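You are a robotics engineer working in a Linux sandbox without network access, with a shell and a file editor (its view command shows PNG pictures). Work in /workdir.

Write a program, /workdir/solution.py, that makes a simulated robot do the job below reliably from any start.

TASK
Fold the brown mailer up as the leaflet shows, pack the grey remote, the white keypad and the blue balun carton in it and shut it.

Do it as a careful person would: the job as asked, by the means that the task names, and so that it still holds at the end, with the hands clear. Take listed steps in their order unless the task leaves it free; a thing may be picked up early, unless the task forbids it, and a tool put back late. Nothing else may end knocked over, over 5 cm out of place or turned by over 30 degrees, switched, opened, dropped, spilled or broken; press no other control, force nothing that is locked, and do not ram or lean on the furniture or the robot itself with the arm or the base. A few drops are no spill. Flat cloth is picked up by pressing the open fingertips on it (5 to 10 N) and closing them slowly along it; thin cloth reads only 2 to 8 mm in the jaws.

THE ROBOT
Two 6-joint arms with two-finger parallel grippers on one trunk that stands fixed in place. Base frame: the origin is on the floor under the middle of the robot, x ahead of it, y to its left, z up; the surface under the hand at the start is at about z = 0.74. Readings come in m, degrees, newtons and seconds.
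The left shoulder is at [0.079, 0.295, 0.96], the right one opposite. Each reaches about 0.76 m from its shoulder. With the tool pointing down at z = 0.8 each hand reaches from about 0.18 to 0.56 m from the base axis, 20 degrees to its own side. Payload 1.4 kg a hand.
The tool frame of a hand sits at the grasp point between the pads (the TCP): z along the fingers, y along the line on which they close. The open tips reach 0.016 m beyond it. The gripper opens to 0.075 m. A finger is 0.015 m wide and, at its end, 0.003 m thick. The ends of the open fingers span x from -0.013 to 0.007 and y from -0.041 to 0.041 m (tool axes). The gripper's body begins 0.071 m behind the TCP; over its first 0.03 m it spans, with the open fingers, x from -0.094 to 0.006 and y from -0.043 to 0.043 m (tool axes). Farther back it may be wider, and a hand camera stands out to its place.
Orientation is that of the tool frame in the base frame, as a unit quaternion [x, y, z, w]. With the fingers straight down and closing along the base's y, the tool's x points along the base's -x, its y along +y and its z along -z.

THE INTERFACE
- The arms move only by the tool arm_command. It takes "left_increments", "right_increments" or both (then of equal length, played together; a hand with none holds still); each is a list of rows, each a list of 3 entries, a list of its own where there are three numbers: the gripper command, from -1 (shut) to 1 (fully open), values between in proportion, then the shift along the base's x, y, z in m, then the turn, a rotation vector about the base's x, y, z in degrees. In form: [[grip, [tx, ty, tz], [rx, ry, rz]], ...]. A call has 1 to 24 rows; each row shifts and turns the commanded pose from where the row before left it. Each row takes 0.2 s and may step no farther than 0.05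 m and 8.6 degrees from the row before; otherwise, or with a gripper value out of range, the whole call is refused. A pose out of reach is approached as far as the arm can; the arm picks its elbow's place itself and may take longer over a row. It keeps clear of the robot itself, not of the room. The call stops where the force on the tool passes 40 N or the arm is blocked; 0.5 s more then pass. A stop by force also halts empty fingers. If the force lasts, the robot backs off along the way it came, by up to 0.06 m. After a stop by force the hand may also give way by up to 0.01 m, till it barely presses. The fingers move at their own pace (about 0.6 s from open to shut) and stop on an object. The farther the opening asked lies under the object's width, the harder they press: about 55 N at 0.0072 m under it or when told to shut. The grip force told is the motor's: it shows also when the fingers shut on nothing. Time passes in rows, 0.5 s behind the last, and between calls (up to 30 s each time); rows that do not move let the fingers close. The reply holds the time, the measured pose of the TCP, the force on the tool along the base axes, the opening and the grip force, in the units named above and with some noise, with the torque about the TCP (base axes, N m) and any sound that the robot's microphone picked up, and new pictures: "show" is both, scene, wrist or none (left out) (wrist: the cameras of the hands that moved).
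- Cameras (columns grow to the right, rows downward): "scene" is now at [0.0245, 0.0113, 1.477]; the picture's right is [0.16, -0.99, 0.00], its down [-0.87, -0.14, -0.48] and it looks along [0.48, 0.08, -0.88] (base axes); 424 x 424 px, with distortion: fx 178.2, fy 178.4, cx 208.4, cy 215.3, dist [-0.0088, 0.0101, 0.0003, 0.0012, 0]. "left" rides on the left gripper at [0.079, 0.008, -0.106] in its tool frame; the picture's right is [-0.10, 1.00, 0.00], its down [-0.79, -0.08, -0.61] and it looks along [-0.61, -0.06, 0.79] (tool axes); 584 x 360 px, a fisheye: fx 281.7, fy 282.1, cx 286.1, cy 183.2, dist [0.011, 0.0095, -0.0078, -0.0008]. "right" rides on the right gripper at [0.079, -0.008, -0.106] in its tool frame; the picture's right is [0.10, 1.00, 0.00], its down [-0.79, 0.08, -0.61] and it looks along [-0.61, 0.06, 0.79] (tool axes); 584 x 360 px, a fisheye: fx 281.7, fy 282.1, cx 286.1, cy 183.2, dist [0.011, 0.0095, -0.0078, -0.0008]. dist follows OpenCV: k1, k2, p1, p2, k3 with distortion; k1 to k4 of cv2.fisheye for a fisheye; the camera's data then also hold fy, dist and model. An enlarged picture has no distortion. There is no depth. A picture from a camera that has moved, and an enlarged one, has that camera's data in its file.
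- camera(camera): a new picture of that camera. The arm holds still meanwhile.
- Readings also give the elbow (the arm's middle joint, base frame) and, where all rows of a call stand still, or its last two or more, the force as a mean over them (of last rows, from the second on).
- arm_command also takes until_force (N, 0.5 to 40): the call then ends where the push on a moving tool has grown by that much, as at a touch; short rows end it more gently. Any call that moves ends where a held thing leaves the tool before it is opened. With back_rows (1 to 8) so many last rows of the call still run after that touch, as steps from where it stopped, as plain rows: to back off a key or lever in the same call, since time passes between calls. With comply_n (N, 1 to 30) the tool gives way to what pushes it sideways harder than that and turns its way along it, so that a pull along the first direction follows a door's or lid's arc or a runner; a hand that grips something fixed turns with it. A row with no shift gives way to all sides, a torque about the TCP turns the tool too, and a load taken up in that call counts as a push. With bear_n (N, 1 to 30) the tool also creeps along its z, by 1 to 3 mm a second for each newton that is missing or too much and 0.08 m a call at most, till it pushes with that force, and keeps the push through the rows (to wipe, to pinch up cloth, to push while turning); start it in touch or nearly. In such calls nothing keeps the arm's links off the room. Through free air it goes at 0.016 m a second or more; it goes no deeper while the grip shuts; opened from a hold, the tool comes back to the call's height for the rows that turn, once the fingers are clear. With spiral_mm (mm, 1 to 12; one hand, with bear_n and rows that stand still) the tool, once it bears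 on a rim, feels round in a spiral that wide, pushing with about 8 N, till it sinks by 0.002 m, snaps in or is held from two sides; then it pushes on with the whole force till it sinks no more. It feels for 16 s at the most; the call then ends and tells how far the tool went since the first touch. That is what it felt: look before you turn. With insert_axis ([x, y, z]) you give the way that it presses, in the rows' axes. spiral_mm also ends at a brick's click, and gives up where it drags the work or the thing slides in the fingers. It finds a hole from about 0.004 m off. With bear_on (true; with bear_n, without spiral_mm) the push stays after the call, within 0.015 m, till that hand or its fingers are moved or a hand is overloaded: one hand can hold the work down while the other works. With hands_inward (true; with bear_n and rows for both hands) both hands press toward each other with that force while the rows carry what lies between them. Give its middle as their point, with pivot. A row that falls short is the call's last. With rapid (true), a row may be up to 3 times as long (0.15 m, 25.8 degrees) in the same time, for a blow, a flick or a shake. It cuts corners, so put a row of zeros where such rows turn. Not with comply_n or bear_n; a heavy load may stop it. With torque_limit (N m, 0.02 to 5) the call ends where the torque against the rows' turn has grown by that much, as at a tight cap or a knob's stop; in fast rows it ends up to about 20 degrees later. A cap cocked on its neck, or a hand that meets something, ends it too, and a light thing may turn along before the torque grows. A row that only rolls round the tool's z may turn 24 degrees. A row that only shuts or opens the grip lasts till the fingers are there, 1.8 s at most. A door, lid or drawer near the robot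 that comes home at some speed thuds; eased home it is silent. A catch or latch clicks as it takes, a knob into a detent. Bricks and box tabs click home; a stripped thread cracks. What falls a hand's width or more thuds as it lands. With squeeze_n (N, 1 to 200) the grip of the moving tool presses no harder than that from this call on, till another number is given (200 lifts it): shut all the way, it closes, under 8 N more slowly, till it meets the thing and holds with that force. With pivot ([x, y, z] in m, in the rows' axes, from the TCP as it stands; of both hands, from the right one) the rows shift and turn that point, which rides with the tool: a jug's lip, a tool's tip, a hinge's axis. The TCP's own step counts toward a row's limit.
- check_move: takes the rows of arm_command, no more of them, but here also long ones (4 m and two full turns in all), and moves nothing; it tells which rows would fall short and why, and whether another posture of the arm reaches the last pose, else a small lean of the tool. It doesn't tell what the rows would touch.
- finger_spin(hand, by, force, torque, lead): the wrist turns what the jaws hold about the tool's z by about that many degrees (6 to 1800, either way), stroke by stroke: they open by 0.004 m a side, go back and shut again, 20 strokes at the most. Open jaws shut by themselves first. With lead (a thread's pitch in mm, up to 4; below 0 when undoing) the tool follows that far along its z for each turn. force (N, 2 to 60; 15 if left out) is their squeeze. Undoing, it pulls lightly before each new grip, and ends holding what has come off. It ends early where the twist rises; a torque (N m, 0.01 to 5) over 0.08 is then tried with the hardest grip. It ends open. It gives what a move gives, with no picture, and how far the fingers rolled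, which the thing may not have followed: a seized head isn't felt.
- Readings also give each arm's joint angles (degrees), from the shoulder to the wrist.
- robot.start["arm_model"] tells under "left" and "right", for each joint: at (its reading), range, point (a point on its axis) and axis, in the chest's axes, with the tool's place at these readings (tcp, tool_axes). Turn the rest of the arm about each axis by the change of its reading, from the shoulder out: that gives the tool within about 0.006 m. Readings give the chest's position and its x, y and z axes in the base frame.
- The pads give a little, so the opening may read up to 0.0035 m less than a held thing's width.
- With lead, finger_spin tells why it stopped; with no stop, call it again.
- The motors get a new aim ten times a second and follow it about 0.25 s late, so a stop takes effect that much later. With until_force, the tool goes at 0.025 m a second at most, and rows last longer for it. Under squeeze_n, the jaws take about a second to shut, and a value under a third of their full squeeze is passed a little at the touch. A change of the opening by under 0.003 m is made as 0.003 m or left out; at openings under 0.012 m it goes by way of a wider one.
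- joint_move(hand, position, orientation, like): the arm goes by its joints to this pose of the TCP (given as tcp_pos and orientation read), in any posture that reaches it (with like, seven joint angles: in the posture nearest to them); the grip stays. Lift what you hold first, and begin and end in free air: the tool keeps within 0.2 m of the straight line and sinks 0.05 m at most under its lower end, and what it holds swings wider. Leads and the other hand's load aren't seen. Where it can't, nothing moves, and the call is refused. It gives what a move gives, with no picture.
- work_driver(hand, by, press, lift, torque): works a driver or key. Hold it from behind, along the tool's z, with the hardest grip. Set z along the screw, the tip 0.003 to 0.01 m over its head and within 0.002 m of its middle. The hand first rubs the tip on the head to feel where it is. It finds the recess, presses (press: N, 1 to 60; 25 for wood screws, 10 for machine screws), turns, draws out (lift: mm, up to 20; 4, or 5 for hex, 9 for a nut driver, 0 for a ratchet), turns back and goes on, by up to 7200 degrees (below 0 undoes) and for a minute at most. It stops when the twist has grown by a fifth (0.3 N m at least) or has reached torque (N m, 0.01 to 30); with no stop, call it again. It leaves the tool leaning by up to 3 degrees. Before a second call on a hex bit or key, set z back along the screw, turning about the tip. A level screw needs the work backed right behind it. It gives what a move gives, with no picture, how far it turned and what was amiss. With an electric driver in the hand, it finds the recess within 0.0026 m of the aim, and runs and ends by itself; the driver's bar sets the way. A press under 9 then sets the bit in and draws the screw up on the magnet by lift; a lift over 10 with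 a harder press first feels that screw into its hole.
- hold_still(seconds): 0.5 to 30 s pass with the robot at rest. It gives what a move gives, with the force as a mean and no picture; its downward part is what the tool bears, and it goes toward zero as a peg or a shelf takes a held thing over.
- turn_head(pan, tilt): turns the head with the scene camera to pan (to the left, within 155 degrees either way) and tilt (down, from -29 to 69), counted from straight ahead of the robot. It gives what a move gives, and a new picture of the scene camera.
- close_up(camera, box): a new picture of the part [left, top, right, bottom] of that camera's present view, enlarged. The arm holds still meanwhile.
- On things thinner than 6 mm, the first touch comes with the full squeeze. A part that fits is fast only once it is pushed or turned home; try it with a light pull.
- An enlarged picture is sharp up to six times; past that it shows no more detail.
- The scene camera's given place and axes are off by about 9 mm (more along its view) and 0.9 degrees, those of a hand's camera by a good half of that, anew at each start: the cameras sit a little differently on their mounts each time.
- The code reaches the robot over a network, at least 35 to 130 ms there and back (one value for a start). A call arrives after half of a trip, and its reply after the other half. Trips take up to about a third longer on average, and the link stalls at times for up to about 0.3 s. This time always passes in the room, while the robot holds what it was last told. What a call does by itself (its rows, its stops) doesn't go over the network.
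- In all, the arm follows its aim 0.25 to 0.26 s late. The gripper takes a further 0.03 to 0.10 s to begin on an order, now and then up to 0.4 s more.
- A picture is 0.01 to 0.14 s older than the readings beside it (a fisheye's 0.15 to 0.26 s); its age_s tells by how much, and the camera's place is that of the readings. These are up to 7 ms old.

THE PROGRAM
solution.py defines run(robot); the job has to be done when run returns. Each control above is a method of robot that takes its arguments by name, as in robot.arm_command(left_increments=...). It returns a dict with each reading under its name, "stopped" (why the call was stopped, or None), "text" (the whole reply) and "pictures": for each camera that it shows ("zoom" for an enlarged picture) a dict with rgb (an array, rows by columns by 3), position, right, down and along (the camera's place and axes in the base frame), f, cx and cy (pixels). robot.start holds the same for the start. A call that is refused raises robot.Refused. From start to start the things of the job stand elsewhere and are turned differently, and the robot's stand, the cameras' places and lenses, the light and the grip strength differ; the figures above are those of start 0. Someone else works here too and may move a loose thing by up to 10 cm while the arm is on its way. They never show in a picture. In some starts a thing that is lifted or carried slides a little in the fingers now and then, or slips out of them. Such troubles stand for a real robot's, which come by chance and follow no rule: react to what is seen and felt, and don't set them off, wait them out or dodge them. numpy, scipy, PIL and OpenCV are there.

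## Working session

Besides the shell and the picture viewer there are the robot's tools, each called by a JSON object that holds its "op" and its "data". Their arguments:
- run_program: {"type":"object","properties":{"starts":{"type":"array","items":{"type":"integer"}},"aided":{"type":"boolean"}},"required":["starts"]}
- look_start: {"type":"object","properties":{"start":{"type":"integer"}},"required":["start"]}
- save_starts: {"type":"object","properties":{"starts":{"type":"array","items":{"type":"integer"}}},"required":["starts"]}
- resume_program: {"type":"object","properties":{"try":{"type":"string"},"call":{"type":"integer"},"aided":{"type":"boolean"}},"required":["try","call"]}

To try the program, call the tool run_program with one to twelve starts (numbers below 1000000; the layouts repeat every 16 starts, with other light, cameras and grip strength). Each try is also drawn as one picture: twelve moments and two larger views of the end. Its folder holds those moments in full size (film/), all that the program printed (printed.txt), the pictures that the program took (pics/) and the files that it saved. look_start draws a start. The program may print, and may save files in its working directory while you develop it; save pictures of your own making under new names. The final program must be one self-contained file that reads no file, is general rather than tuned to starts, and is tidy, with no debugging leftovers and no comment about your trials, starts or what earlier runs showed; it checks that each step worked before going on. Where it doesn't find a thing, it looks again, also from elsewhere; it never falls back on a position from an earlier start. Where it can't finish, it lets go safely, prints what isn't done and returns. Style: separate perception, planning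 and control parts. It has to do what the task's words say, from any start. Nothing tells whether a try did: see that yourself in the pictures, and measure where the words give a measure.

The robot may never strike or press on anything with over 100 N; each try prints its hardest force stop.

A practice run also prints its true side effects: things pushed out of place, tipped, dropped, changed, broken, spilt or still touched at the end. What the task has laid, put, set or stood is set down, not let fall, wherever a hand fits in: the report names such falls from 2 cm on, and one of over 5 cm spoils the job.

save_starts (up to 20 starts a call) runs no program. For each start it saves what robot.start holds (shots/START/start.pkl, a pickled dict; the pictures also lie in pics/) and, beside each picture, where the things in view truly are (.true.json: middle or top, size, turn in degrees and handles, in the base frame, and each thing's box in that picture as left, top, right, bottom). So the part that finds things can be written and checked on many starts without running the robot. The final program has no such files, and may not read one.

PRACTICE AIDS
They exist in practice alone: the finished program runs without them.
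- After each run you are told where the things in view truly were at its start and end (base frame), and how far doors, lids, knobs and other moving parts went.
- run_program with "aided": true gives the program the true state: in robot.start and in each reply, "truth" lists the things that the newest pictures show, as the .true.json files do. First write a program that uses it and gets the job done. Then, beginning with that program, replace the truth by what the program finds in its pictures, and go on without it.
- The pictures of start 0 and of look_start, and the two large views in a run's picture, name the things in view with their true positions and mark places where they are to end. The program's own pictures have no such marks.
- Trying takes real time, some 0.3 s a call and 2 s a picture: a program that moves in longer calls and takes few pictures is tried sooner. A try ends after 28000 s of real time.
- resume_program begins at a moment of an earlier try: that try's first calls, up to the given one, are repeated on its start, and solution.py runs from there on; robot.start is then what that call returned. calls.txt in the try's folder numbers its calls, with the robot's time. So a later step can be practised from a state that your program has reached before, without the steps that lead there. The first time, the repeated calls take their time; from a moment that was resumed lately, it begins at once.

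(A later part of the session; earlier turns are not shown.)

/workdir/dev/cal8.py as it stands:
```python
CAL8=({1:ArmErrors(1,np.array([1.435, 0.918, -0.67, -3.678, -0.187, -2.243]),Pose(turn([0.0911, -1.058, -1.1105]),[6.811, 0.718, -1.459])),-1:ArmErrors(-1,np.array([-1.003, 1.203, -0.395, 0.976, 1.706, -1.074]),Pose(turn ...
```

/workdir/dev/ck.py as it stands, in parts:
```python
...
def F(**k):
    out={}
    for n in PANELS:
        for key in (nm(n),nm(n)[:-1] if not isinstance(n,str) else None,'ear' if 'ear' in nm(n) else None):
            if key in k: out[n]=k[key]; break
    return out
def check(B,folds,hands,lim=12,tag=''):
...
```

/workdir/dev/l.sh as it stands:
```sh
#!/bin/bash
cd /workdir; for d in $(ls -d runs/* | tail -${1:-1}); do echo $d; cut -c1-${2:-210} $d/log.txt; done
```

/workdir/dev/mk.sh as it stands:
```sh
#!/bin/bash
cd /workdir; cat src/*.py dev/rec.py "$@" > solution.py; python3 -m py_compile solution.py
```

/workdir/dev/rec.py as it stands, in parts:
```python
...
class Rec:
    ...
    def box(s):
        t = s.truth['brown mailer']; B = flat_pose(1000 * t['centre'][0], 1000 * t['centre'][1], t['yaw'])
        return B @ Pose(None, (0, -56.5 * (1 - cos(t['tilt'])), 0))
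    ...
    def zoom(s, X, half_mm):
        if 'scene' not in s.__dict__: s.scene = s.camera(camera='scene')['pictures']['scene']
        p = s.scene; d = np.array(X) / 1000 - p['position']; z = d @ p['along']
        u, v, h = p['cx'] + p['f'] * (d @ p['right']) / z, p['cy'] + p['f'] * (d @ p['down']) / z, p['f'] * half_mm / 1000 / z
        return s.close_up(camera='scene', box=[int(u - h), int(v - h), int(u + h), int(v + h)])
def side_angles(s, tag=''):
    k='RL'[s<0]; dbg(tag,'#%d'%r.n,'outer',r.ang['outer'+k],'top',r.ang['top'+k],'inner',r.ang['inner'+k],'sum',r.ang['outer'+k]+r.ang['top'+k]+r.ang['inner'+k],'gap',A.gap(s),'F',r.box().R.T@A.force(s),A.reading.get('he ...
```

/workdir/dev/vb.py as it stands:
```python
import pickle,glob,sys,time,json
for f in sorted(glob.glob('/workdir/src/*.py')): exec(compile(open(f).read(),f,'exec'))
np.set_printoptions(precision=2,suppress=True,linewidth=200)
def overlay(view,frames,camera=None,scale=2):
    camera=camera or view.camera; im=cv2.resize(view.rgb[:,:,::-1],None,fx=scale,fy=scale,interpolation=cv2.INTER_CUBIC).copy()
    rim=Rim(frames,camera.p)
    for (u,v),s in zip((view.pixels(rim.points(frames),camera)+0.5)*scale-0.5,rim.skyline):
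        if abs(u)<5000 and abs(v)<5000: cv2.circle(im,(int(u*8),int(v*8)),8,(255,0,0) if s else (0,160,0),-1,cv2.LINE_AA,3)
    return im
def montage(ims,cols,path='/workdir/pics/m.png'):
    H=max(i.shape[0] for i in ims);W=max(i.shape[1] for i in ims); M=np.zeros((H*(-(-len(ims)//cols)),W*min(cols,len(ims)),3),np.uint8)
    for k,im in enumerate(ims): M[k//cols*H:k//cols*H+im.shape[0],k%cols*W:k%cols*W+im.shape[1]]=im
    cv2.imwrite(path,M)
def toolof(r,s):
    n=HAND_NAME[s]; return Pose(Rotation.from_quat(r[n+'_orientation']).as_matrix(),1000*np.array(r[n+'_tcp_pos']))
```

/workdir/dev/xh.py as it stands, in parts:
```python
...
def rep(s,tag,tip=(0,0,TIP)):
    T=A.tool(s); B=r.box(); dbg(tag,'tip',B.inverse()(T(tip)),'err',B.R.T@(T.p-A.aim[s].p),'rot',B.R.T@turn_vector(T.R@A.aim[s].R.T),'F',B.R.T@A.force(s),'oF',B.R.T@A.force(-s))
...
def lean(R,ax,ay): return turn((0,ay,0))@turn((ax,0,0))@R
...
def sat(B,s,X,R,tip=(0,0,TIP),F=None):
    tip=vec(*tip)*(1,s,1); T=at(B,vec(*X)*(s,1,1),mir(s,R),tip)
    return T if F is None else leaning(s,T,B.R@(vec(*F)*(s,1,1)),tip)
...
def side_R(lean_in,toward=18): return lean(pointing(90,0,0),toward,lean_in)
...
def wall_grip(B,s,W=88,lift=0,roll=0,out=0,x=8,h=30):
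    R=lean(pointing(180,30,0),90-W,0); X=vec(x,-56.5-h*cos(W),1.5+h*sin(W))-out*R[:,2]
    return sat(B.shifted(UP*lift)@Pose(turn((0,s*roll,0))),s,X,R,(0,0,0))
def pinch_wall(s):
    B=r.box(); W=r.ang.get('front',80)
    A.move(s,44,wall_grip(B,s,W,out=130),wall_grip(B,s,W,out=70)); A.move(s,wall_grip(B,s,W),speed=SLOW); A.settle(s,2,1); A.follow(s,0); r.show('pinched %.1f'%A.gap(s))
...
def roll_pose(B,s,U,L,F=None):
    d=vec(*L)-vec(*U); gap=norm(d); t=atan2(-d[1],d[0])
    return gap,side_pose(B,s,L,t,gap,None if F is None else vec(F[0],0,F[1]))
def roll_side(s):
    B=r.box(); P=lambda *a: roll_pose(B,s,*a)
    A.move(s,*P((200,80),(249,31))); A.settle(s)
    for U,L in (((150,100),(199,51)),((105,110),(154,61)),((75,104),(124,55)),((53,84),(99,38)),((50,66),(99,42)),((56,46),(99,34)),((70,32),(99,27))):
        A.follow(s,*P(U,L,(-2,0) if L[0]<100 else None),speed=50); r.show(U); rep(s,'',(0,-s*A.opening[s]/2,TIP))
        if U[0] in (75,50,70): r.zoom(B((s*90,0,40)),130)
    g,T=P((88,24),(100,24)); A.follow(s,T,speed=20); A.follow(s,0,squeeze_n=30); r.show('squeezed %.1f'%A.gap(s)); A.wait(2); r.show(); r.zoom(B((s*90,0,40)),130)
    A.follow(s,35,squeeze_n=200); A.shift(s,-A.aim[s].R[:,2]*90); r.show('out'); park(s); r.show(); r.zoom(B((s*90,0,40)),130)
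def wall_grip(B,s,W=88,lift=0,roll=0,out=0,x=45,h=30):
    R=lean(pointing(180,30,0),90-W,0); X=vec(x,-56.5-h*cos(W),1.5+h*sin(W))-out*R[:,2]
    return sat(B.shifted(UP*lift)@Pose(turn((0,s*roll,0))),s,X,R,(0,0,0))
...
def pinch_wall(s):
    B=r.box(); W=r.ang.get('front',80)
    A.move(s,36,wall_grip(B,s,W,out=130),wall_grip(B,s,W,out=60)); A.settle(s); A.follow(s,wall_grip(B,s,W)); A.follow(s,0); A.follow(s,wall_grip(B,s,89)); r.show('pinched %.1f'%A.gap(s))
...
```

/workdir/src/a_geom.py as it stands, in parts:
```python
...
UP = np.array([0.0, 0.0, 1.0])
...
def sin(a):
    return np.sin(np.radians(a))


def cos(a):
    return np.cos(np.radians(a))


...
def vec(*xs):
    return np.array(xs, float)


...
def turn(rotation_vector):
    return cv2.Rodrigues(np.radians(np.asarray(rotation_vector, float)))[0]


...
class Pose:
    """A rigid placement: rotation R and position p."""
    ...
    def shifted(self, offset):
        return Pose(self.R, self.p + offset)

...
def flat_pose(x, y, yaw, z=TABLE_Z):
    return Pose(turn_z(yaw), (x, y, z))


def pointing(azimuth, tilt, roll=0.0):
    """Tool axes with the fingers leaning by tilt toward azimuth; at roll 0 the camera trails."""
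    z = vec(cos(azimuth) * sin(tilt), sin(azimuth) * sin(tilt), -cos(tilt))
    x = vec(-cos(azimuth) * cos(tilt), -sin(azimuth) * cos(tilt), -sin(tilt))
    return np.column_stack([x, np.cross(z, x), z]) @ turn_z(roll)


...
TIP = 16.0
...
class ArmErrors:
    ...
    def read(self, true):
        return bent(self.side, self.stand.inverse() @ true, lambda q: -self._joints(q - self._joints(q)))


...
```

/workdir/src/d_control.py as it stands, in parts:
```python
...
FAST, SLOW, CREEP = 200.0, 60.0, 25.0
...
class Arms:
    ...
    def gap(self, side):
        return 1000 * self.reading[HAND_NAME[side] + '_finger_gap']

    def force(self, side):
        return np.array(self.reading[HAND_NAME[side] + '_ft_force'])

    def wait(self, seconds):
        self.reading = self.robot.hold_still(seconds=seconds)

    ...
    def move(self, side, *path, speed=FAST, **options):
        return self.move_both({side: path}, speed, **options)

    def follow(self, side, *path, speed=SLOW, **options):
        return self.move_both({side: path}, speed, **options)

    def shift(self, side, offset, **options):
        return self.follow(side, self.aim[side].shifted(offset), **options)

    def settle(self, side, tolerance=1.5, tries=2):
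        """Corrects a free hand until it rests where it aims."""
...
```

```bash
cd /workdir; dev/l.sh 1 150 | grep -v fear
```

```text
runs/068_start8
start #1 outer 90.3 top 99.1 inner 53.7 sum 243.1 gap 28.2 F [-0.3  0.7  3. ] 
lean #2 outer 89.0 top 98.0 inner 62.0 sum 249.0 gap 27.8 F [-0.6 -0.3  2.7] 
 tip [87.6 28.  22.7] err [-4.8 -9.1 -6.7] rot [-3.   1.3  1.3] F [-0.6 -0.3  2.7] oF [0.3 1.6 4. ]
sq #3 outer 89.2 top 98.0 inner 63.5 sum 250.7 gap 24.2 F [-1.5 -1.3  2.8] 
 #4 outer 89.2 top 98.0 inner 63.6 sum 250.8 gap 24.2 F [-0.8 -1.   2. ] 
24 #5 outer 89.2 top 97.9 inner 63.7 sum 250.8 gap 24.2 F [ 0.7 -5.4  8.5] 
 tip [89.2 32.8 23.8] err [-5.  -1.2 -0.2] rot [-0.2  1.3  0.6] F [ 0.7 -5.4  8.5] oF [-0.1  1.8  3.6]
18 #6 outer 89.2 top 97.8 inner 63.9 sum 250.9 gap 24.5 F [ 1.2 -6.5 11.7] 
 tip [88.7 33.8 22.1] err [-5.5  1.7  4. ] rot [0.8 1.4 0.4] F [ 1.2 -6.5 11.7] oF [-0.3  2.1  2. ]
14 #7 outer 89.2 top 97.7 inner 64.0 sum 250.9 gap 24.6 F [  1.8 -11.1  20.5] 
 tip [89.  32.7 21.1] err [-5.7  3.1  6.8] rot [1.2 1.3 0.5] F [  1.8 -11.1  20.5] oF [-0.9  1.7  1.1]
10 #8 outer 89.2 top 97.7 inner 64.1 sum 251.0 gap 24.6 F [  4.3 -15.7  31.1] 
 tip [89.3 34.  20.2] err [-5.4  4.4  9.9] rot [1.5 0.7 0.9] F [  4.3 -15.7  31.1] oF [-1.4  2.1  1.5]
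 #9 outer 89.2 top 97.6 inner 64.1 sum 250.9 gap 24.6 F [  3.9 -15.5  30.3] 
open #12 outer 89.2 top 97.6 inner 64.1 sum 250.9 gap 24.6 F [  3.3 -15.3  30.4] 
out #14 outer 89.0 top 67.9 inner 42.4 sum 199.3 gap 23.2 F [-1.9  3.8 -2.4] 
```

```bash
cd /workdir; cat > dev/x5.py <<'E'
def body():
    s=1; B=r.box(); side_angles(s,'start'); A.opening[s]=A.gap(s); A.opening[-s]=0
    P=lambda z,t=50,y=36,**k: sat(B,s,(95.5,y,z),side_R(0,t),**k)
    A.follow(s,0,squeeze_n=30); side_angles(s,'sq'); A.follow(s,14,squeeze_n=200); side_angles(s,'14')
    A.follow(s,P(36,35,10),P(34)); A.settle(s); side_angles(s,'lean'); rep(s,'')
    A.follow(s,0,squeeze_n=6); side_angles(s,'sq'); A.wait(1); side_angles(s)
    for z in (26,20,16,12,8,4):
        A.follow(s,P(z),speed=15); side_angles(s,z); rep(s,'')
        if A.force(s)[2]>26: break
    A.wait(2); side_angles(s); r.zoom(B((s*90,0,40)),130)
    A.follow(s,25,squeeze_n=200); side_angles(s,'open'); A.shift(s,UP*30); A.shift(s,-A.aim[s].R[:,2]*55); side_angles(s,'out')
E
dev/mk.sh dev/cal8.py dev/xh.py dev/x5.py
```

```text
(no output)
```

{"op": "resume_program", "data": {"try": "064_start8", "call": 275, "aided": true}}

```text
start 8: the program ran to its end; ended at 537 s after 23 calls; force stops 0; side effects: spares box front is still touched; picture: runs/069_start8/film.png
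truly, at the start (base frame, m): brown mailer middle [0.404, -0.056, 0.741], turned -81.0 degrees; grey remote middle [0.433, 0.285, 0.748], turned -63.0 degrees; brown mailer inside top [0.408, -0.055, 0.743], turned -81.0 degrees; white keypad middle [0.31, -0.368, 0.748], turned 151.0 degrees; blue balun carton middle [0.486, -0.356, 0.748], turned 136.0 degrees; brown mailer left front ear middle [0.298, 0.049, 0.741], turned to -0.0 degrees (shut 90.0, open 0.0); brown mailer right front ear middle [0.334, -0.188, 0.741], turned to -0.0 degrees (shut 90.0, open 0.0); brown mailer left outer wall middle [0.384, 0.075, 0.741], turned to -0.0 degrees (shut 90.0, open 0.0); brown mailer left wall top middle [0.378, 0.111, 0.741], turned to 0.0 degrees (shut 90.0, open 0.0); brown mailer front wall middle [0.315, -0.069, 0.741], turned to 0.0 degrees (shut 90.0, open 0.0); brown mailer right wall top middle [0.429, -0.223, 0.741], turned to 0.0 degrees (shut 90.0, open 0.0); brown mailer right inner wall middle [0.435, -0.259, 0.741], turned to 0.0 degrees (shut 90.0, open 0.0); brown mailer left inner wall middle [0.372, 0.147, 0.741], turned to 0.0 degrees (shut 90.0, open 0.0); brown mailer right outer wall middle [0.424, -0.186, 0.741], turned to -0.0 degrees (shut 90.0, open 0.0); brown mailer left back ear middle [0.473, 0.076, 0.741], turned to 0.0 degrees (shut 90.0, open 0.0); brown mailer right back ear middle [0.509, -0.161, 0.741], turned to 0.0 degrees (shut 90.0, open 0.0)
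truly, at the end (base frame, m): brown mailer middle [0.418, -0.014, 0.743], turned -89.0 degrees; grey remote middle [0.444, 0.196, 0.748], turned -61.0 degrees; white keypad middle [0.31, -0.368, 0.748], turned 151.0 degrees; blue balun carton middle [0.486, -0.356, 0.748], turned 136.0 degrees; brown mailer right wall top middle [0.416, -0.109, 0.81], turned to 88.1 degrees (shut 90.0, open 0.0); brown mailer front wall middle [0.359, -0.015, 0.775], turned to 88.6 degrees (shut 90.0, open 0.0); brown mailer right front ear middle [0.385, -0.11, 0.775], turned to 89.5 degrees (shut 90.0, open 0.0); brown mailer right inner wall middle [0.417, -0.106, 0.777], turned to 91.3 degrees (shut 90.0, open 0.0); brown mailer right outer wall middle [0.417, -0.113, 0.777], turned to 89.6 degrees (shut 90.0, open 0.0); brown mailer left inner wall middle [0.416, 0.077, 0.778], turned to 94.6 degrees (shut 90.0, open 0.0); brown mailer left outer wall middle [0.416, 0.084, 0.777], turned to 89.6 degrees (shut 90.0, open 0.0); brown mailer left wall top middle [0.415, 0.081, 0.811], turned to 84.8 degrees (shut 90.0, open 0.0); brown mailer right lid wing middle [0.471, -0.126, 0.867], turned to 0.1 degrees (shut 90.0, open 0.0); brown mailer back wall middle [0.473, -0.014, 0.779], turned to 89.3 degrees (shut 90.0, open 0.0); brown mailer lid middle [0.47, -0.014, 0.867], turned to 1.6 degrees (shut 90.0, open 0.0); brown mailer left lid wing middle [0.467, 0.098, 0.867], turned to 6.2 degrees (shut 90.0, open 0.0)
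truly, parts that move: brown mailer left front ear turns from 90 (shut) to 0 (open) degrees: -0 at the start, -0 to -0 on the way, -0 at the end; brown mailer right front ear turns from 90 (shut) to 0 (open) degrees: -0 at the start, -0 to 89.9 on the way, 89.5 at the end; brown mailer left outer wall turns from 90 (shut) to 0 (open) degrees: -0 at the start, -0 to 89.6 on the way, 89.6 at the end; brown mailer left wall top turns from 90 (shut) to 0 (open) degrees: 0 at the start, 0 to 85 on the way, 84.8 at the end; brown mailer front wall turns from 90 (shut) to 0 (open) degrees: 0 at the start, 0 to 88.7 on the way, 88.6 at the end; brown mailer right wall top turns from 90 (shut) to 0 (open) degrees: 0 at the start, 0 to 99.3 on the way, 88.1 at the end; brown mailer right inner wall turns from 90 (shut) to 0 (open) degrees: 0 at the start, 0 to 98.3 on the way, 91.3 at the end; brown mailer left inner wall turns from 90 (shut) to 0 (open) degrees: 0 at the start, 0 to 94.6 on the way, 94.6 at the end
```

```bash
cd /workdir; dev/l.sh 1 150 | grep -v fear
```

```text
runs/069_start8
start #1 outer 90.3 top 99.1 inner 53.7 sum 243.1 gap 28.2 F [-0.3  0.7  3. ] 
sq #2 outer 90.0 top 98.9 inner 61.3 sum 250.2 gap 21.8 F [2.2 2.6 4.7] 
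14 #3 outer 89.6 top 98.8 inner 62.1 sum 250.5 gap 21.1 F [ 6.2 -3.   4.9] 
  STOP 4 stopped in row 6 (right hand): the held thing left the tool; the commanded pose is now the
  NOTE 4 heard : click, click
lean #9 outer 89.6 top 81.6 inner 97.8 sum 269.0 gap 14.2 F [-1.3  1.1  1.5] 
 tip [94.4 27.8 34.5] err [0.8 0.7 0.5] rot [ 0.2  0.1 -0.2] F [-1.3  1.1  1.5] oF [-0.6 -1.1  0.8]
sq #10 outer 89.9 top 82.1 inner 98.3 sum 270.3 gap 9.0 F [ 1.9 -3.4  0.5] 
 #11 outer 89.9 top 82.1 inner 98.3 sum 270.3 gap 9.0 F [ 0.5 -3.   1.1] 
26 #12 outer 89.7 top 82.1 inner 98.2 sum 270.0 gap 9.0 F [ 2.1 -4.2 11.4] 
 tip [95.4 29.3 30.8] err [0.9 2.2 4.6] rot [ 1.   0.  -0.2] F [ 2.1 -4.2 11.4] oF [0.7 0.5 0.9]
20 #13 outer 89.9 top 82.1 inner 98.2 sum 270.2 gap 9.1 F [  4.2 -11.   15.9] 
 tip [95.4 29.5 30. ] err [-0.6  6.7  9.4] rot [ 2.7 -0.1 -0.3] F [  4.2 -11.   15.9] oF [-0.3  1.   0.8]
16 #14 outer 90.0 top 82.1 inner 98.2 sum 270.3 gap 9.1 F [  4.1 -12.3  17.8] 
 tip [95.7 29.8 29.2] err [-1.3  9.8 12.4] rot [ 3.7 -0.2 -0.4] F [  4.1 -12.3  17.8] oF [-1.2  1.7 -0.1]
12 #15 outer 90.0 top 82.2 inner 98.2 sum 270.4 gap 9.1 F [  3.  -11.9  20.6] 
 tip [96.2 30.4 29. ] err [-1.7 12.3 15.9] rot [ 4.6 -0.2 -0.5] F [  3.  -11.9  20.6] oF [-1.3  1.5  0.1]
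8 #16 outer 90.0 top 82.2 inner 98.2 sum 270.4 gap 9.1 F [  4.5 -14.9  22.1] 
 tip [96.2 30.1 28.6] err [-2.  15.6 19.4] rot [ 5.5 -0.2 -0.5] F [  4.5 -14.9  22.1] oF [-1.2  2.9 -1. ]
4 #17 outer 90.1 top 82.2 inner 98.2 sum 270.5 gap 9.3 F [  4.6 -15.   24.2] 
 tip [96.2 30.5 28. ] err [-2.9 18.9 22.6] rot [ 6.2 -0.3 -0.8] F [  4.6 -15.   24.2] oF [-2.3  2.9  0. ]
 #18 outer 90.1 top 82.2 inner 98.1 sum 270.4 gap 9.3 F [  4.6 -13.7  22. ] 
open #21 outer 89.6 top 88.1 inner 91.3 sum 269.0 gap 25.3 F [-0.2 -4.5 16.7] 
out #23 outer 89.6 top 88.1 inner 91.3 sum 269.0 gap 25.3 F [-1.3  3.1 -2.8] 
```

```bash
cd /workdir; cat > dev/x5.py <<'E'
def body():
    s=1; B=r.box(); side_angles(s,'start'); A.opening[-s]=0
    P=lambda z,t=50,y=32,x=89,**k: sat(B,s,(x,y,z),side_R(0,t),(0,-9,TIP),**k)
    A.follow(s,18); side_angles(s,'18')
    A.follow(s,P(32,35,10,87),P(32,x=87)); side_angles(s,'lean'); rep(s,'',(0,-9,TIP))
    A.follow(s,P(30,x=90,F=(6,0,0))); side_angles(s,'out'); rep(s,'',(0,-9,TIP))
    for z,f in ((24,0),(20,5),(19,12),(19,22)):
        A.follow(s,P(z,x=90,F=(6,0,-f)),speed=15); side_angles(s,z); rep(s,'',(0,-9,TIP))
    A.wait(2); side_angles(s); r.zoom(B((s*90,0,40)),130)
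    A.follow(s,P(32,x=85)); A.shift(s,-A.aim[s].R[:,2]*75); side_angles(s,'out')
E
dev/mk.sh dev/cal8.py dev/xh.py dev/x5.py
```

```text
(no output)
```

{"op": "resume_program", "data": {"try": "064_start8", "call": 278, "aided": true}}

```text
start 8: the program ran to its end; ended at 534 s after 14 calls; force stops 1, the hardest at 42 N; side effects: spares box front is still touched; spares box right inner is still touched; picture: runs/070_start8/film.png
truly, at the start (base frame, m): brown mailer middle [0.404, -0.056, 0.741], turned -81.0 degrees; grey remote middle [0.433, 0.285, 0.748], turned -63.0 degrees; brown mailer inside top [0.408, -0.055, 0.743], turned -81.0 degrees; white keypad middle [0.31, -0.368, 0.748], turned 151.0 degrees; blue balun carton middle [0.486, -0.356, 0.748], turned 136.0 degrees; brown mailer left front ear middle [0.298, 0.049, 0.741], turned to -0.0 degrees (shut 90.0, open 0.0); brown mailer right front ear middle [0.334, -0.188, 0.741], turned to -0.0 degrees (shut 90.0, open 0.0); brown mailer left outer wall middle [0.384, 0.075, 0.741], turned to -0.0 degrees (shut 90.0, open 0.0); brown mailer left wall top middle [0.378, 0.111, 0.741], turned to 0.0 degrees (shut 90.0, open 0.0); brown mailer front wall middle [0.315, -0.069, 0.741], turned to 0.0 degrees (shut 90.0, open 0.0); brown mailer right wall top middle [0.429, -0.223, 0.741], turned to 0.0 degrees (shut 90.0, open 0.0); brown mailer right inner wall middle [0.435, -0.259, 0.741], turned to 0.0 degrees (shut 90.0, open 0.0); brown mailer left inner wall middle [0.372, 0.147, 0.741], turned to 0.0 degrees (shut 90.0, open 0.0); brown mailer right outer wall middle [0.424, -0.186, 0.741], turned to -0.0 degrees (shut 90.0, open 0.0); brown mailer left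 back ear middle [0.473, 0.076, 0.741], turned to 0.0 degrees (shut 90.0, open 0.0); brown mailer right back ear middle [0.509, -0.161, 0.741], turned to 0.0 degrees (shut 90.0, open 0.0)
truly, at the end (base frame, m): brown mailer middle [0.412, -0.014, 0.746], turned -90.0 degrees; grey remote middle [0.444, 0.196, 0.748], turned -61.0 degrees; white keypad middle [0.31, -0.368, 0.748], turned 151.0 degrees; blue balun carton middle [0.486, -0.356, 0.748], turned 136.0 degrees; brown mailer front wall middle [0.354, -0.013, 0.776], turned to 90.8 degrees (shut 90.0, open 0.0); brown mailer right inner wall middle [0.408, -0.113, 0.814], turned to 60.7 degrees (shut 90.0, open 0.0); brown mailer right front ear middle [0.379, -0.109, 0.778], turned to 87.7 degrees (shut 90.0, open 0.0); brown mailer right wall top middle [0.409, -0.147, 0.807], turned to 54.8 degrees (shut 90.0, open 0.0); brown mailer left inner wall middle [0.41, 0.078, 0.779], turned to 95.4 degrees (shut 90.0, open 0.0); brown mailer left outer wall middle [0.41, 0.085, 0.778], turned to 89.6 degrees (shut 90.0, open 0.0); brown mailer right outer wall middle [0.41, -0.13, 0.776], turned to 56.7 degrees (shut 90.0, open 0.0); brown mailer left wall top middle [0.408, 0.082, 0.812], turned to 83.9 degrees (shut 90.0, open 0.0); brown mailer right lid wing middle [0.463, -0.124, 0.872], turned to 0.1 degrees (shut 90.0, open 0.0); brown mailer back wall middle [0.467, -0.013, 0.782], turned to 88.7 degrees (shut 90.0, open 0.0); brown mailer lid middle [0.463, -0.012, 0.87], turned to 1.8 degrees (shut 90.0, open 0.0); brown mailer left lid wing middle [0.461, 0.1, 0.868], turned to 6.1 degrees (shut 90.0, open 0.0)
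truly, parts that move: brown mailer left front ear turns from 90 (shut) to 0 (open) degrees: -0 at the start, -0 to -0 on the way, -0 at the end; brown mailer right front ear turns from 90 (shut) to 0 (open) degrees: -0 at the start, -0 to 90 on the way, 87.7 at the end; brown mailer left outer wall turns from 90 (shut) to 0 (open) degrees: -0 at the start, -0 to 89.6 on the way, 89.6 at the end; brown mailer left wall top turns from 90 (shut) to 0 (open) degrees: 0 at the start, 0 to 85 on the way, 83.9 at the end; brown mailer front wall turns from 90 (shut) to 0 (open) degrees: 0 at the start, 0 to 90.8 on the way, 90.8 at the end; brown mailer right wall top turns from 90 (shut) to 0 (open) degrees: 0 at the start, 0 to 99.3 on the way, 54.8 at the end; brown mailer right inner wall turns from 90 (shut) to 0 (open) degrees: 0 at the start, 0 to 110.5 on the way, 60.7 at the end; brown mailer left inner wall turns from 90 (shut) to 0 (open) degrees: 0 at the start, 0 to 95.4 on the way, 95.4 at the end
```

```bash
cd /workdir; dev/l.sh 1 150 | grep -v fear
```

```text
runs/070_start8
start #1 outer 90.0 top 69.6 inner 110.5 sum 270.1 gap 8.3 F [-1.6  5.4  4. ] 
18 #2 outer 89.5 top 71.5 inner 102.6 sum 263.6 gap 18.4 F [ 1.  -2.2  2.6] 
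lean #3 outer 89.7 top 73.4 inner 98.7 sum 261.8 gap 17.9 F [ 1.  -1.1  2.2] 
 tip [98.5 11.4 21.4] err [  8.1 -11.9 -10.3] rot [-3.3 -2.2 -0.1] F [ 1.  -1.1  2.2] oF [-1.8  0.5  3.1]
out #4 outer 89.3 top 73.9 inner 98.4 sum 261.6 gap 18.1 F [-2.6 -3.5  2.9] 
 tip [102.5  16.   22. ] err [-5.6 -8.  -6.8] rot [-2.2  1.1  0.9] F [-2.6 -3.5  2.9] oF [-0.9  1.5  3.4]
24 #5 outer 89.3 top 74.0 inner 98.3 sum 261.6 gap 18.2 F [ 0.8 -8.4 14.6] 
 tip [103.1  18.6  21.2] err [-5.1 -4.6 -1.8] rot [-1.4  0.7  1.3] F [ 0.8 -8.4 14.6] oF [ 0.5  2.4 -0.1]
20 #6 outer 89.4 top 74.1 inner 98.2 sum 261.7 gap 18.9 F [  3.3 -14.6  30. ] 
 tip [104.3  17.7  19.6] err [-4.7  0.8  5.9] rot [ 0.8 -0.3  0.8] F [  3.3 -14.6  30. ] oF [-0.3  2.5  1.7]
19 #7 outer 89.4 top 74.1 inner 98.2 sum 261.7 gap 18.9 F [ -0.4 -12.1  29.5] 
 tip [104.9  16.4  16.7] err [-5.3  7.4 11.5] rot [ 2.8 -0.1  0.3] F [ -0.4 -12.1  29.5] oF [0.1 1.6 1.4]
  STOP 8 stopped in row 6 (right hand): the force on the tool passed its limit at 42 N (the reading
19 #8 outer 89.4 top 74.0 inner 98.2 sum 261.6 gap 18.6 F [ 3.3 -9.5 18.2] 
 tip [102.5  19.1  22.2] err [0. 0. 0.] rot [0. 0. 0.] F [ 3.3 -9.5 18.2] oF [-1.4  0.5  1.5]
 #9 outer 89.5 top 73.8 inner 98.4 sum 261.7 gap 18.6 F [ 2.6 -7.4 18. ] 
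  STOP 12 stopped in row 2 (right hand): the held thing left the tool; the commanded pose is now the
out #14 outer 56.7 top 54.8 inner 60.7 sum 172.2 gap 17.6 F [-0.7  1.5 -4. ] 
```

```bash
cd /workdir; cat >> dev/xh.py <<'E'
def roll_side(s):
    B=r.box(); P=lambda *a: roll_pose(B,s,*a)
    A.move(s,*P((235,80),(284,31))); A.settle(s)
    for U,L in (((150,100),(199,51)),((105,110),(154,61)),((75,104),(124,55)),((53,84),(99,38)),((50,66),(99,42)),((56,46),(99,34)),((70,32),(99,27))):
        A.follow(s,*P(U,L,(-2,0) if L[0]<100 else None),speed=50); side_angles(s,U)
    g,T=P((90,30),(100,30)); A.follow(s,T,speed=20); A.follow(s,0); A.wait(1); side_angles(s,'squeezed')
    tip=(0,9,TIP); B=r.box(); P=lambda z,t=50,y=32,x=89,**k: sat(B,s,(x,y,z),side_R(0,t),tip,**k)
    A.follow(s,P(32,20,-12,90),18,P(32,20,-12,90,F=(3,0,0))); side_angles(s,'18')
    A.follow(s,P(34,35,10,88),P(34,x=88)); side_angles(s,'lean'); rep(s,'',vec(*tip)*(1,s,1))
    A.follow(s,P(32,x=90,F=(6,0,0))); side_angles(s,'out'); rep(s,'',vec(*tip)*(1,s,1))
    for z,f in ((24,0),(20,5),(19,12),(19,18)):
        A.follow(s,P(z,x=90,F=(6,0,-f)),speed=15); side_angles(s,z); rep(s,'',vec(*tip)*(1,s,1))
    A.wait(2); side_angles(s)
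    A.follow(s,P(32,x=85)); A.shift(s,-A.aim[s].R[:,2]*75); side_angles(s,'out')
E
cat > dev/x5.py <<'E'
def body():
    A.opening[-1]=0; roll_side(1)
E
dev/mk.sh dev/cal8.py dev/xh.py dev/x5.py
```

```text
(no output)
```

{"op": "resume_program", "data": {"try": "064_start8", "call": 264, "aided": true}}

```text
start 8: the program ran to its end; ended at 534 s after 27 calls; force stops 0; side effects: spares box front is still touched; picture: runs/071_start8/film.png
truly, at the start (base frame, m): brown mailer middle [0.404, -0.056, 0.741], turned -81.0 degrees; grey remote middle [0.433, 0.285, 0.748], turned -63.0 degrees; brown mailer inside top [0.408, -0.055, 0.743], turned -81.0 degrees; white keypad middle [0.31, -0.368, 0.748], turned 151.0 degrees; blue balun carton middle [0.486, -0.356, 0.748], turned 136.0 degrees; brown mailer left front ear middle [0.298, 0.049, 0.741], turned to -0.0 degrees (shut 90.0, open 0.0); brown mailer right front ear middle [0.334, -0.188, 0.741], turned to -0.0 degrees (shut 90.0, open 0.0); brown mailer left outer wall middle [0.384, 0.075, 0.741], turned to -0.0 degrees (shut 90.0, open 0.0); brown mailer left wall top middle [0.378, 0.111, 0.741], turned to 0.0 degrees (shut 90.0, open 0.0); brown mailer front wall middle [0.315, -0.069, 0.741], turned to 0.0 degrees (shut 90.0, open 0.0); brown mailer right wall top middle [0.429, -0.223, 0.741], turned to 0.0 degrees (shut 90.0, open 0.0); brown mailer right inner wall middle [0.435, -0.259, 0.741], turned to 0.0 degrees (shut 90.0, open 0.0); brown mailer left inner wall middle [0.372, 0.147, 0.741], turned to 0.0 degrees (shut 90.0, open 0.0); brown mailer right outer wall middle [0.424, -0.186, 0.741], turned to -0.0 degrees (shut 90.0, open 0.0); brown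 mailer left back ear middle [0.473, 0.076, 0.741], turned to 0.0 degrees (shut 90.0, open 0.0); brown mailer right back ear middle [0.509, -0.161, 0.741], turned to 0.0 degrees (shut 90.0, open 0.0)
truly, at the end (base frame, m): brown mailer middle [0.407, -0.017, 0.743], turned -91.0 degrees; grey remote middle [0.444, 0.196, 0.748], turned -61.0 degrees; brown mailer inside top [0.411, -0.017, 0.744], turned -91.0 degrees; white keypad middle [0.31, -0.368, 0.748], turned 151.0 degrees; blue balun carton middle [0.486, -0.356, 0.748], turned 136.0 degrees; brown mailer right inner wall middle [0.405, -0.122, 0.81], turned to 58.3 degrees (shut 90.0, open 0.0); brown mailer front wall middle [0.35, -0.016, 0.776], turned to 89.1 degrees (shut 90.0, open 0.0); brown mailer left front ear middle [0.377, 0.079, 0.774], turned to 89.5 degrees (shut 90.0, open 0.0); brown mailer right front ear middle [0.373, -0.112, 0.776], turned to 87.2 degrees (shut 90.0, open 0.0); brown mailer right wall top middle [0.405, -0.155, 0.8], turned to 56.1 degrees (shut 90.0, open 0.0); brown mailer left inner wall middle [0.408, 0.075, 0.777], turned to 94.7 degrees (shut 90.0, open 0.0); brown mailer left outer wall middle [0.408, 0.082, 0.776], turned to 89.6 degrees (shut 90.0, open 0.0); brown mailer right outer wall middle [0.405, -0.136, 0.77], turned to 51.5 degrees (shut 90.0, open 0.0); brown mailer left wall top middle [0.408, 0.079, 0.809], turned to 84.6 degrees (shut 90.0, open 0.0); brown mailer right back ear middle [0.438, -0.114, 0.776], turned to 85.7 degrees (shut 90.0, open 0.0); brown mailer right lid wing middle [0.463, -0.129, 0.866], turned to 0.1 degrees (shut 90.0, open 0.0)
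truly, parts that move: brown mailer left front ear turns from 90 (shut) to 0 (open) degrees: -0 at the start, -0 to 89.8 on the way, 89.5 at the end; brown mailer right front ear turns from 90 (shut) to 0 (open) degrees: -0 at the start, -0 to 99.5 on the way, 87.2 at the end; brown mailer left outer wall turns from 90 (shut) to 0 (open) degrees: -0 at the start, -0 to 89.6 on the way, 89.6 at the end; brown mailer left wall top turns from 90 (shut) to 0 (open) degrees: 0 at the start, 0 to 85.2 on the way, 84.6 at the end; brown mailer front wall turns from 90 (shut) to 0 (open) degrees: 0 at the start, 0 to 89.1 on the way, 89.1 at the end; brown mailer right wall top turns from 90 (shut) to 0 (open) degrees: 0 at the start, 0 to 99.7 on the way, 56.1 at the end; brown mailer right inner wall turns from 90 (shut) to 0 (open) degrees: 0 at the start, 0 to 109.3 on the way, 58.3 at the end; brown mailer left inner wall turns from 90 (shut) to 0 (open) degrees: 0 at the start, 0 to 94.7 on the way, 94.7 at the end
```

```bash
cd /workdir; dev/l.sh 1 150 | grep -v fear
```

```text
runs/071_start8
(150, 100) #6 outer 57.5 top 14.6 inner 5.3 sum 77.4 gap 69.8 F [ 1.8  3.  -2.6] 
(105, 110) #7 outer 79.8 top 16.7 inner 6.1 sum 102.6 gap 69.8 F [ 2.1  4.  -1.9] 
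(75, 104) #8 outer 90.4 top 26.2 inner 11.1 sum 127.7 gap 69.6 F [ 3.8 -0.2  3.2] 
(53, 84) #9 outer 90.4 top 57.8 inner 16.2 sum 164.4 gap 65.0 F [ 5.9 -3.9  6. ] 
(50, 66) #10 outer 90.4 top 81.6 inner 15.3 sum 187.3 gap 55.0 F [ 2.1  0.6 -3. ] 
(56, 46) #11 outer 90.4 top 99.7 inner 23.0 sum 213.1 gap 42.7 F [ 5.5 -4.8  5.9] 
  STOP 12 stopped in row 2 (right hand): the held thing left the tool; the commanded pose is now the
(70, 32) #13 outer 90.3 top 99.1 inner 50.8 sum 240.2 gap 29.4 F [ 5.  -4.   0.1] 
squeezed #16 outer 89.6 top 88.9 inner 75.4 sum 253.9 gap 17.8 F [ 2.1 -1.   4.1] 
18 #17 outer 89.1 top 89.5 inner 75.3 sum 253.9 gap 18.9 F [-3.3 -0.5 -0.4] 
lean #18 outer 89.0 top 86.9 inner 78.8 sum 254.7 gap 18.9 F [-0.1 -7.  10.7] 
 tip [84.1 -9.6 32.3] err [ -9.8 -10.2  -1.4] rot [-2.8  2.   2.4] F [-0.1 -7.  10.7] oF [-0.9  2.7 -2.2]
out #19 outer 89.0 top 86.4 inner 79.5 sum 254.9 gap 18.7 F [-6.2 -8.3 11.9] 
 tip [86.2 -9.  32.1] err [-24.9  -5.7   1.4] rot [-1.5  5.6  4.1] F [-6.2 -8.3 11.9] oF [ 0.7  3.3 -4.3]
24 #20 outer 89.0 top 86.2 inner 79.8 sum 255.0 gap 19.0 F [ -4.6 -12.   16.8] 
 tip [86.2 -7.6 31.2] err [-24.7   1.3   8.1] rot [0.6 5.5 3.7] F [ -4.6 -12.   16.8] oF [ 2.   4.6 -4.8]
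20 #21 outer 89.0 top 85.7 inner 80.6 sum 255.3 gap 19.4 F [ -2.9 -13.5  23.4] 
 tip [87.2 -5.6 27.9] err [-26.    9.   14.2] rot [2.8 6.2 3. ] F [ -2.9 -13.5  23.4] oF [ 1.8  4.3 -4.1]
19 #22 outer 89.0 top 83.9 inner 83.2 sum 256.1 gap 19.0 F [ -1.3 -11.8  23.3] 
 tip [87.9 -5.9 25.8] err [-27.3  17.9  20.7] rot [5.1 6.7 2. ] F [ -1.3 -11.8  23.3] oF [ 0.9  5.1 -3. ]
19 #23 outer 89.1 top 82.8 inner 84.7 sum 256.6 gap 18.9 F [-4.  -7.3 22.1] 
 tip [88.2 -6.1 24.8] err [-28.8  24.9  25.9] rot [7.1 7.5 1.2] F [-4.  -7.3 22.1] oF [ 1.4  4.  -3.9]
 #24 outer 89.1 top 82.5 inner 85.2 sum 256.8 gap 18.9 F [-3.6 -7.6 23.9] 
  STOP 26 stopped in row 4 (right hand): the held thing left the tool; the commanded pose is now the
out #27 outer 51.6 top 56.1 inner 58.3 sum 166.0 gap 18.4 F [-0.8  3.7 -1.8] 
```

```bash
cd /workdir; cat >> dev/xh.py <<'E'
def jaw_pose(B,s,U,t,gap,toward,F=None):
    y=np.interp(toward,(20,40,50),(-12,20,32))
    return gap,sat(B,s,(U[0],y,U[1]),side_R(t,toward),(0,gap/2,TIP),F)
ROLL=[((150,100),45,69,20),((105,110),45,69,20),((75,104),45,69,20),((53,84),45,65,20),((50,66),26,55,25),((54,46),12,46,30),((62,26),-4,41,35),((70,21),-12,39,38),((76,21),-10,32,40),((81,21),-7,25,40),((86,21),-4,17,40),((89,21),0,12,40)]
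def roll_side(s):
    B=r.box(); P=lambda *a,**k: jaw_pose(B,s,*a,**k)
    A.move(s,*P((235,80),45,69,20)); A.settle(s)
    for a in ROLL:
        A.follow(s,*P(*a,F=(-2,0,0) if a[0][0]<60 else None),speed=50); side_angles(s,a)
    A.follow(s,0); A.wait(1); side_angles(s,'squeezed'); tip=(0,8*s,TIP); rep(s,'',tip)
    A.follow(s,*P((90,22),0,16,44,F=(5,0,0))); side_angles(s,'16'); rep(s,'',tip)
    for z,f in ((16,0),(13,5),(13,12),(13,18)):
        A.follow(s,P((90,z),0,16,46,F=(5,0,-f))[1],speed=15); side_angles(s,z); rep(s,'',tip)
    A.wait(2); side_angles(s)
    A.follow(s,*P((85,30),0,24,46)); A.shift(s,-A.aim[s].R[:,2]*75); side_angles(s,'out')
E
cat > dev/t9.py <<'E'
exec(open('/workdir/dev/ck.py').read()); exec(open('/workdir/dev/xh.py').read())
B=flat_pose(400,-10,-90); base=dict(front=88,back=88,ear=90,outer=90,top=88,inner=92)
for s in (1,):
  for a in ROLL[3:]:
    check(B,F(front=88,back=88),{s:jaw_pose(B,s,*a),-s:(2,wall_grip(B,-s))},tag=a)
E
python3 dev/t9.py;  dev/mk.sh dev/cal8.py dev/xh.py dev/x5.py
```

```text
((53, 84), 45, 65, 20) | R q[ 15  25 135 -16  56  35] | L q[ 38  30 120   9  68 -48] tip/front:-0 finger/front:-0 | arms 65 (finger,finger)
((50, 66), 26, 55, 25) | R q[ 24  21 130  -5  79  33] | L q[ 38  30 120   9  68 -48] tip/front:-0 finger/front:-0 | arms 51 (finger,finger)
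((54, 46), 12, 46, 30) | R q[ 31  24 126  -1  96  33] | L q[ 38  30 120   9  68 -48] tip/front:-0 finger/front:-0 | arms 36 (finger,finger)
((62, 26), -4, 41, 35) | R q[ 38  30 120   3 113  31] | L q[ 38  30 120   9  68 -48] tip/front:-0 finger/front:-0 | arms 24 (wrist,wrist)
((70, 21), -12, 39, 38) | R q[ 40  32 118   4 122  29] | L q[ 38  30 120   9  68 -48] tip/front:-0 finger/front:-0 | arms 2 (wrist,wrist)
((76, 21), -10, 32, 40) | R q[ 39  32 122  -2 121  28] | L q[ 38  30 120   9  68 -48] tip/front:-0 finger/front:-0 | arms 13 (wrist,wrist)
((81, 21), -7, 25, 40) | R q[ 38  30 124  -5 118  28] | L q[ 38  30 120   9  68 -48] tip/front:-0 finger/front:-0 | arms 24 (wrist,wrist)
((86, 21), -4, 17, 40) | R q[ 37  30 126  -8 115  28] | L q[ 38  30 120   9  68 -48] tip/front:-0 finger/front:-0 | arms 36 (wrist,wrist)
((89, 21), 0, 12, 40) | R q[ 35  28 129 -11 112  28] | L q[ 38  30 120   9  68 -48] tip/front:-0 finger/front:-0 | arms 50 (wrist,wrist)
```

```bash
cd /workdir; cat >> dev/xh.py <<'E'
def wall_grip(B,s,W=88,lift=0,roll=0,out=0,x=45,h=36):
    R=lean(pointing(180,42,0),90-W,0); X=vec(x,-56.5-h*cos(W),1.5+h*sin(W))-out*R[:,2]
    return sat(B.shifted(UP*lift)@Pose(turn((0,s*roll,0))),s,X,R,(0,0,0))
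E
cat > dev/t9.py <<'E'
exec(open('/workdir/dev/ck.py').read()); exec(open('/workdir/dev/xh.py').read())
B=flat_pose(400,-10,-90); base=dict(front=88,back=88,ear=90,outer=90,top=88,inner=92)
for s in (1,):
  for a in ROLL[6:9]:
    check(B,F(front=88,back=88,outerL=90,topL=88,innerL=92,ear=90),{s:jaw_pose(B,s,*a),-s:(2,wall_grip(B,-s))},tag=a)
  for o in (20,40,60,130): check(B,F(**base),{-s:(36,wall_grip(B,-s,out=o))},tag=o)
E
python3 dev/t9.py; cat > dev/x5.py <<'E'
def body():
    A.follow(-1,36); A.shift(-1,-A.aim[-1].R[:,2]*90,speed=FAST); pinch_wall(-1); roll_side(1)
E
dev/mk.sh dev/cal8.py dev/xh.py dev/x5.py
```

```text
((62, 26), -4, 41, 35) | R q[ 38  30 120   3 113  31] tip/backearR:5 finger/frontearR:5 finger/backearR:5 | L q[ 34  28 128  -4  57 -48] tip/front:-0 finger/front:-0 | arms 55 (finger,rail)
((70, 21), -12, 39, 38) | R q[ 40  32 118   4 122  29] finger/backearR:5 | L q[ 34  28 128  -4  57 -48] tip/front:-0 finger/front:-0 | arms 40 (rail,wrist)
((76, 21), -10, 32, 40) | R q[ 39  32 122  -2 121  28] | L q[ 34  28 128  -4  57 -48] tip/front:-0 finger/front:-0 | arms 48 (rail,wrist)
20 | L q[ 32  24 129   0  56 -50]
40 | L q[ 30  20 129   5  56 -53]
60 | L q[ 28  17 130   9  55 -55]
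130 | L q[ 20   6 127  28  52 -64]
```

{"op": "resume_program", "data": {"try": "064_start8", "call": 264, "aided": true}}

```text
start 8: the program ran to its end; ended at 545 s after 38 calls; force stops 0; side effects: none; picture: runs/072_start8/film.png
truly, at the start (base frame, m): brown mailer middle [0.404, -0.056, 0.741], turned -81.0 degrees; grey remote middle [0.433, 0.285, 0.748], turned -63.0 degrees; brown mailer inside top [0.408, -0.055, 0.743], turned -81.0 degrees; white keypad middle [0.31, -0.368, 0.748], turned 151.0 degrees; blue balun carton middle [0.486, -0.356, 0.748], turned 136.0 degrees; brown mailer left front ear middle [0.298, 0.049, 0.741], turned to -0.0 degrees (shut 90.0, open 0.0); brown mailer right front ear middle [0.334, -0.188, 0.741], turned to -0.0 degrees (shut 90.0, open 0.0); brown mailer left outer wall middle [0.384, 0.075, 0.741], turned to -0.0 degrees (shut 90.0, open 0.0); brown mailer left wall top middle [0.378, 0.111, 0.741], turned to 0.0 degrees (shut 90.0, open 0.0); brown mailer front wall middle [0.315, -0.069, 0.741], turned to 0.0 degrees (shut 90.0, open 0.0); brown mailer right wall top middle [0.429, -0.223, 0.741], turned to 0.0 degrees (shut 90.0, open 0.0); brown mailer right inner wall middle [0.435, -0.259, 0.741], turned to 0.0 degrees (shut 90.0, open 0.0); brown mailer left inner wall middle [0.372, 0.147, 0.741], turned to 0.0 degrees (shut 90.0, open 0.0); brown mailer right outer wall middle [0.424, -0.186, 0.741], turned to -0.0 degrees (shut 90.0, open 0.0); brown mailer left back ear middle [0.473, 0.076, 0.741], turned to 0.0 degrees (shut 90.0, open 0.0); brown mailer right back ear middle [0.509, -0.161, 0.741], turned to 0.0 degrees (shut 90.0, open 0.0)
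truly, at the end (base frame, m): brown mailer middle [0.461, -0.123, 0.741], turned -99.0 degrees; grey remote middle [0.444, 0.196, 0.748], turned -61.0 degrees; brown mailer inside top [0.465, -0.123, 0.743], turned -99.0 degrees; white keypad middle [0.31, -0.368, 0.748], turned 151.0 degrees; blue balun carton middle [0.486, -0.356, 0.748], turned 136.0 degrees; brown mailer right wall top middle [0.446, -0.217, 0.809], turned to 80.6 degrees (shut 90.0, open 0.0); brown mailer right front ear middle [0.416, -0.212, 0.773], turned to 89.5 degrees (shut 90.0, open 0.0); brown mailer left wall top middle [0.475, -0.028, 0.809], turned to 84.5 degrees (shut 90.0, open 0.0); brown mailer right inner wall middle [0.447, -0.213, 0.777], turned to 98.7 degrees (shut 90.0, open 0.0); brown mailer right outer wall middle [0.446, -0.22, 0.775], turned to 89.7 degrees (shut 90.0, open 0.0); brown mailer left outer wall middle [0.476, -0.025, 0.775], turned to 89.6 degrees (shut 90.0, open 0.0); brown mailer left inner wall middle [0.475, -0.032, 0.776], turned to 94.8 degrees (shut 90.0, open 0.0); brown mailer front wall middle [0.406, -0.114, 0.775], turned to 90.9 degrees (shut 90.0, open 0.0); brown mailer right back ear middle [0.478, -0.221, 0.774], turned to 89.5 degrees (shut 90.0, open 0.0); brown mailer right lid wing middle [0.499, -0.242, 0.863], turned to 0.1 degrees (shut 90.0, open 0.0); brown mailer left lid wing middle [0.531, -0.02, 0.863], turned to 6.2 degrees (shut 90.0, open 0.0)
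truly, parts that move: brown mailer left front ear turns from 90 (shut) to 0 (open) degrees: -0 at the start, -0 to -0 on the way, -0 at the end; brown mailer right front ear turns from 90 (shut) to 0 (open) degrees: -0 at the start, -0 to 90.1 on the way, 89.5 at the end; brown mailer left outer wall turns from 90 (shut) to 0 (open) degrees: -0 at the start, -0 to 90.4 on the way, 89.6 at the end; brown mailer left wall top turns from 90 (shut) to 0 (open) degrees: 0 at the start, 0 to 85 on the way, 84.5 at the end; brown mailer front wall turns from 90 (shut) to 0 (open) degrees: 0 at the start, 0 to 91.1 on the way, 90.9 at the end; brown mailer right wall top turns from 90 (shut) to 0 (open) degrees: 0 at the start, 0 to 99.6 on the way, 80.6 at the end; brown mailer right inner wall turns from 90 (shut) to 0 (open) degrees: 0 at the start, 0 to 109.4 on the way, 98.7 at the end; brown mailer left inner wall turns from 90 (shut) to 0 (open) degrees: 0 at the start, 0 to 94.8 on the way, 94.8 at the end
```

```bash
cd /workdir; dev/l.sh 1 150 | grep -v fear
```

```text
runs/072_start8
((150, 100), 45, 69, 20) #16 outer 56.8 top 14.5 inner 5.2 sum 76.5 gap 69.1 F [ 2.5  3.2 -2.3] 
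((105, 110), 45, 69, 20) #17 outer 79.5 top 16.8 inner 6.2 sum 102.5 gap 69.1 F [ 2.   4.4 -2.4] 
((75, 104), 45, 69, 20) #18 outer 90.4 top 25.2 inner 10.6 sum 126.2 gap 69.1 F [2.1 0.2 2.5] 
((53, 84), 45, 65, 20) #19 outer 90.4 top 56.8 inner 16.0 sum 163.2 gap 65.4 F [ 4.5 -1.8  5.3] 
((50, 66), 26, 55, 25) #20 outer 90.4 top 79.6 inner 15.2 sum 185.2 gap 55.4 F [ 1.5 -1.5 -1.9] 
((54, 46), 12, 46, 30) #21 outer 90.3 top 99.5 inner 23.3 sum 213.1 gap 44.5 F [ 1.6 -3.2  1.2] 
((62, 26), -4, 41, 35) #22 outer 90.3 top 99.6 inner 45.5 sum 235.4 gap 41.1 F [ 1.6 -4.7  2.8] 
((70, 21), -12, 39, 38) #23 outer 90.3 top 99.4 inner 59.8 sum 249.5 gap 38.2 F [ 0.8 -3.9  3.7] 
  STOP 24 stopped in row 1 (right hand): the held thing left the tool; the commanded pose is now the
((76, 21), -10, 32, 40) #24 outer 90.4 top 91.6 inner 70.5 sum 252.5 gap 31.2 F [ 0.8  0.2 -0.3] 
  STOP 25 stopped in row 2 (right hand): the held thing left the tool; the commanded pose is now the
((81, 21), -7, 25, 40) #26 outer 89.1 top 80.1 inner 88.7 sum 257.9 gap 25.4 F [-1.8  1.4  0.6] 
((86, 21), -4, 17, 40) #27 outer 90.4 top 69.9 inner 104.2 sum 264.5 gap 15.4 F [-1.3  0.1 -2.8] 
  STOP 28 stopped in row 1 (right hand): the held thing left the tool; the commanded pose is now the
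((89, 21), 0, 12, 40) #28 outer 89.9 top 69.5 inner 109.4 sum 268.8 gap 12.3 F [ 0.7 -3.6  0.3] 
squeezed #30 outer 90.0 top 71.9 inner 108.3 sum 270.2 gap 8.3 F [ 0.8 -2.2  0.2] 
 tip [86.2  0.5 22.9] err [0.2 0.2 0. ] rot [ 0.1 -0.1 -0.2] F [ 0.8 -2.2  0.2] oF [-0.5 -0.6  0.4]
16 #31 outer 89.7 top 78.8 inner 100.5 sum 269.0 gap 16.3 F [-0.6 -0.4  1.7] 
 tip [90.7  0.7 20.5] err [ 1.  -3.5  0.1] rot [-1.1 -0.2 -0.3] F [-0.6 -0.4  1.7] oF [-0.9  0.1 -0.2]
  NOTE 32 heard : click, click
16 #32 outer 89.7 top 80.6 inner 98.7 sum 269.0 gap 16.3 F [0.3 1.  4.1] click, click
 tip [88.1  4.2 16.5] err [ 1.1 -0.7  2. ] rot [-0.2 -0.3 -0.6] F [0.3 1.  4.1] oF [ 0.6  0.6 -0.7]
13 #33 outer 89.7 top 80.6 inner 98.7 sum 269.0 gap 16.6 F [ 3.4 -4.2 12.3] 
 tip [88.2  6.2 15.6] err [-0.1  6.   9. ] rot [ 1.9 -0.1 -0.8] F [ 3.4 -4.2 12.3] oF [-0.5 -1.  -0.1]
13 #34 outer 89.7 top 80.6 inner 98.7 sum 269.0 gap 16.8 F [ 4.8 -3.6 16.6] 
 tip [87.7  6.7 15.3] err [-2.6 14.8 15.4] rot [ 4.6  0.8 -1.1] F [ 4.8 -3.6 16.6] oF [-1.  -0.3  0.2]
13 #35 outer 89.7 top 80.6 inner 98.7 sum 269.0 gap 17.0 F [ 4.1 -0.4 21. ] 
 tip [88.   6.6 14.6] err [-4.1 22.  20.3] rot [ 6.4  1.2 -1.6] F [ 4.1 -0.4 21. ] oF [ 0.3  0.1 -0.7]
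 #36 outer 89.7 top 80.6 inner 98.7 sum 269.0 gap 16.8 F [ 4.1 -1.7 21.2] 
out #38 outer 89.7 top 80.6 inner 98.7 sum 269.0 gap 23.8 F [-1.6  4.3 -2.1] 
```

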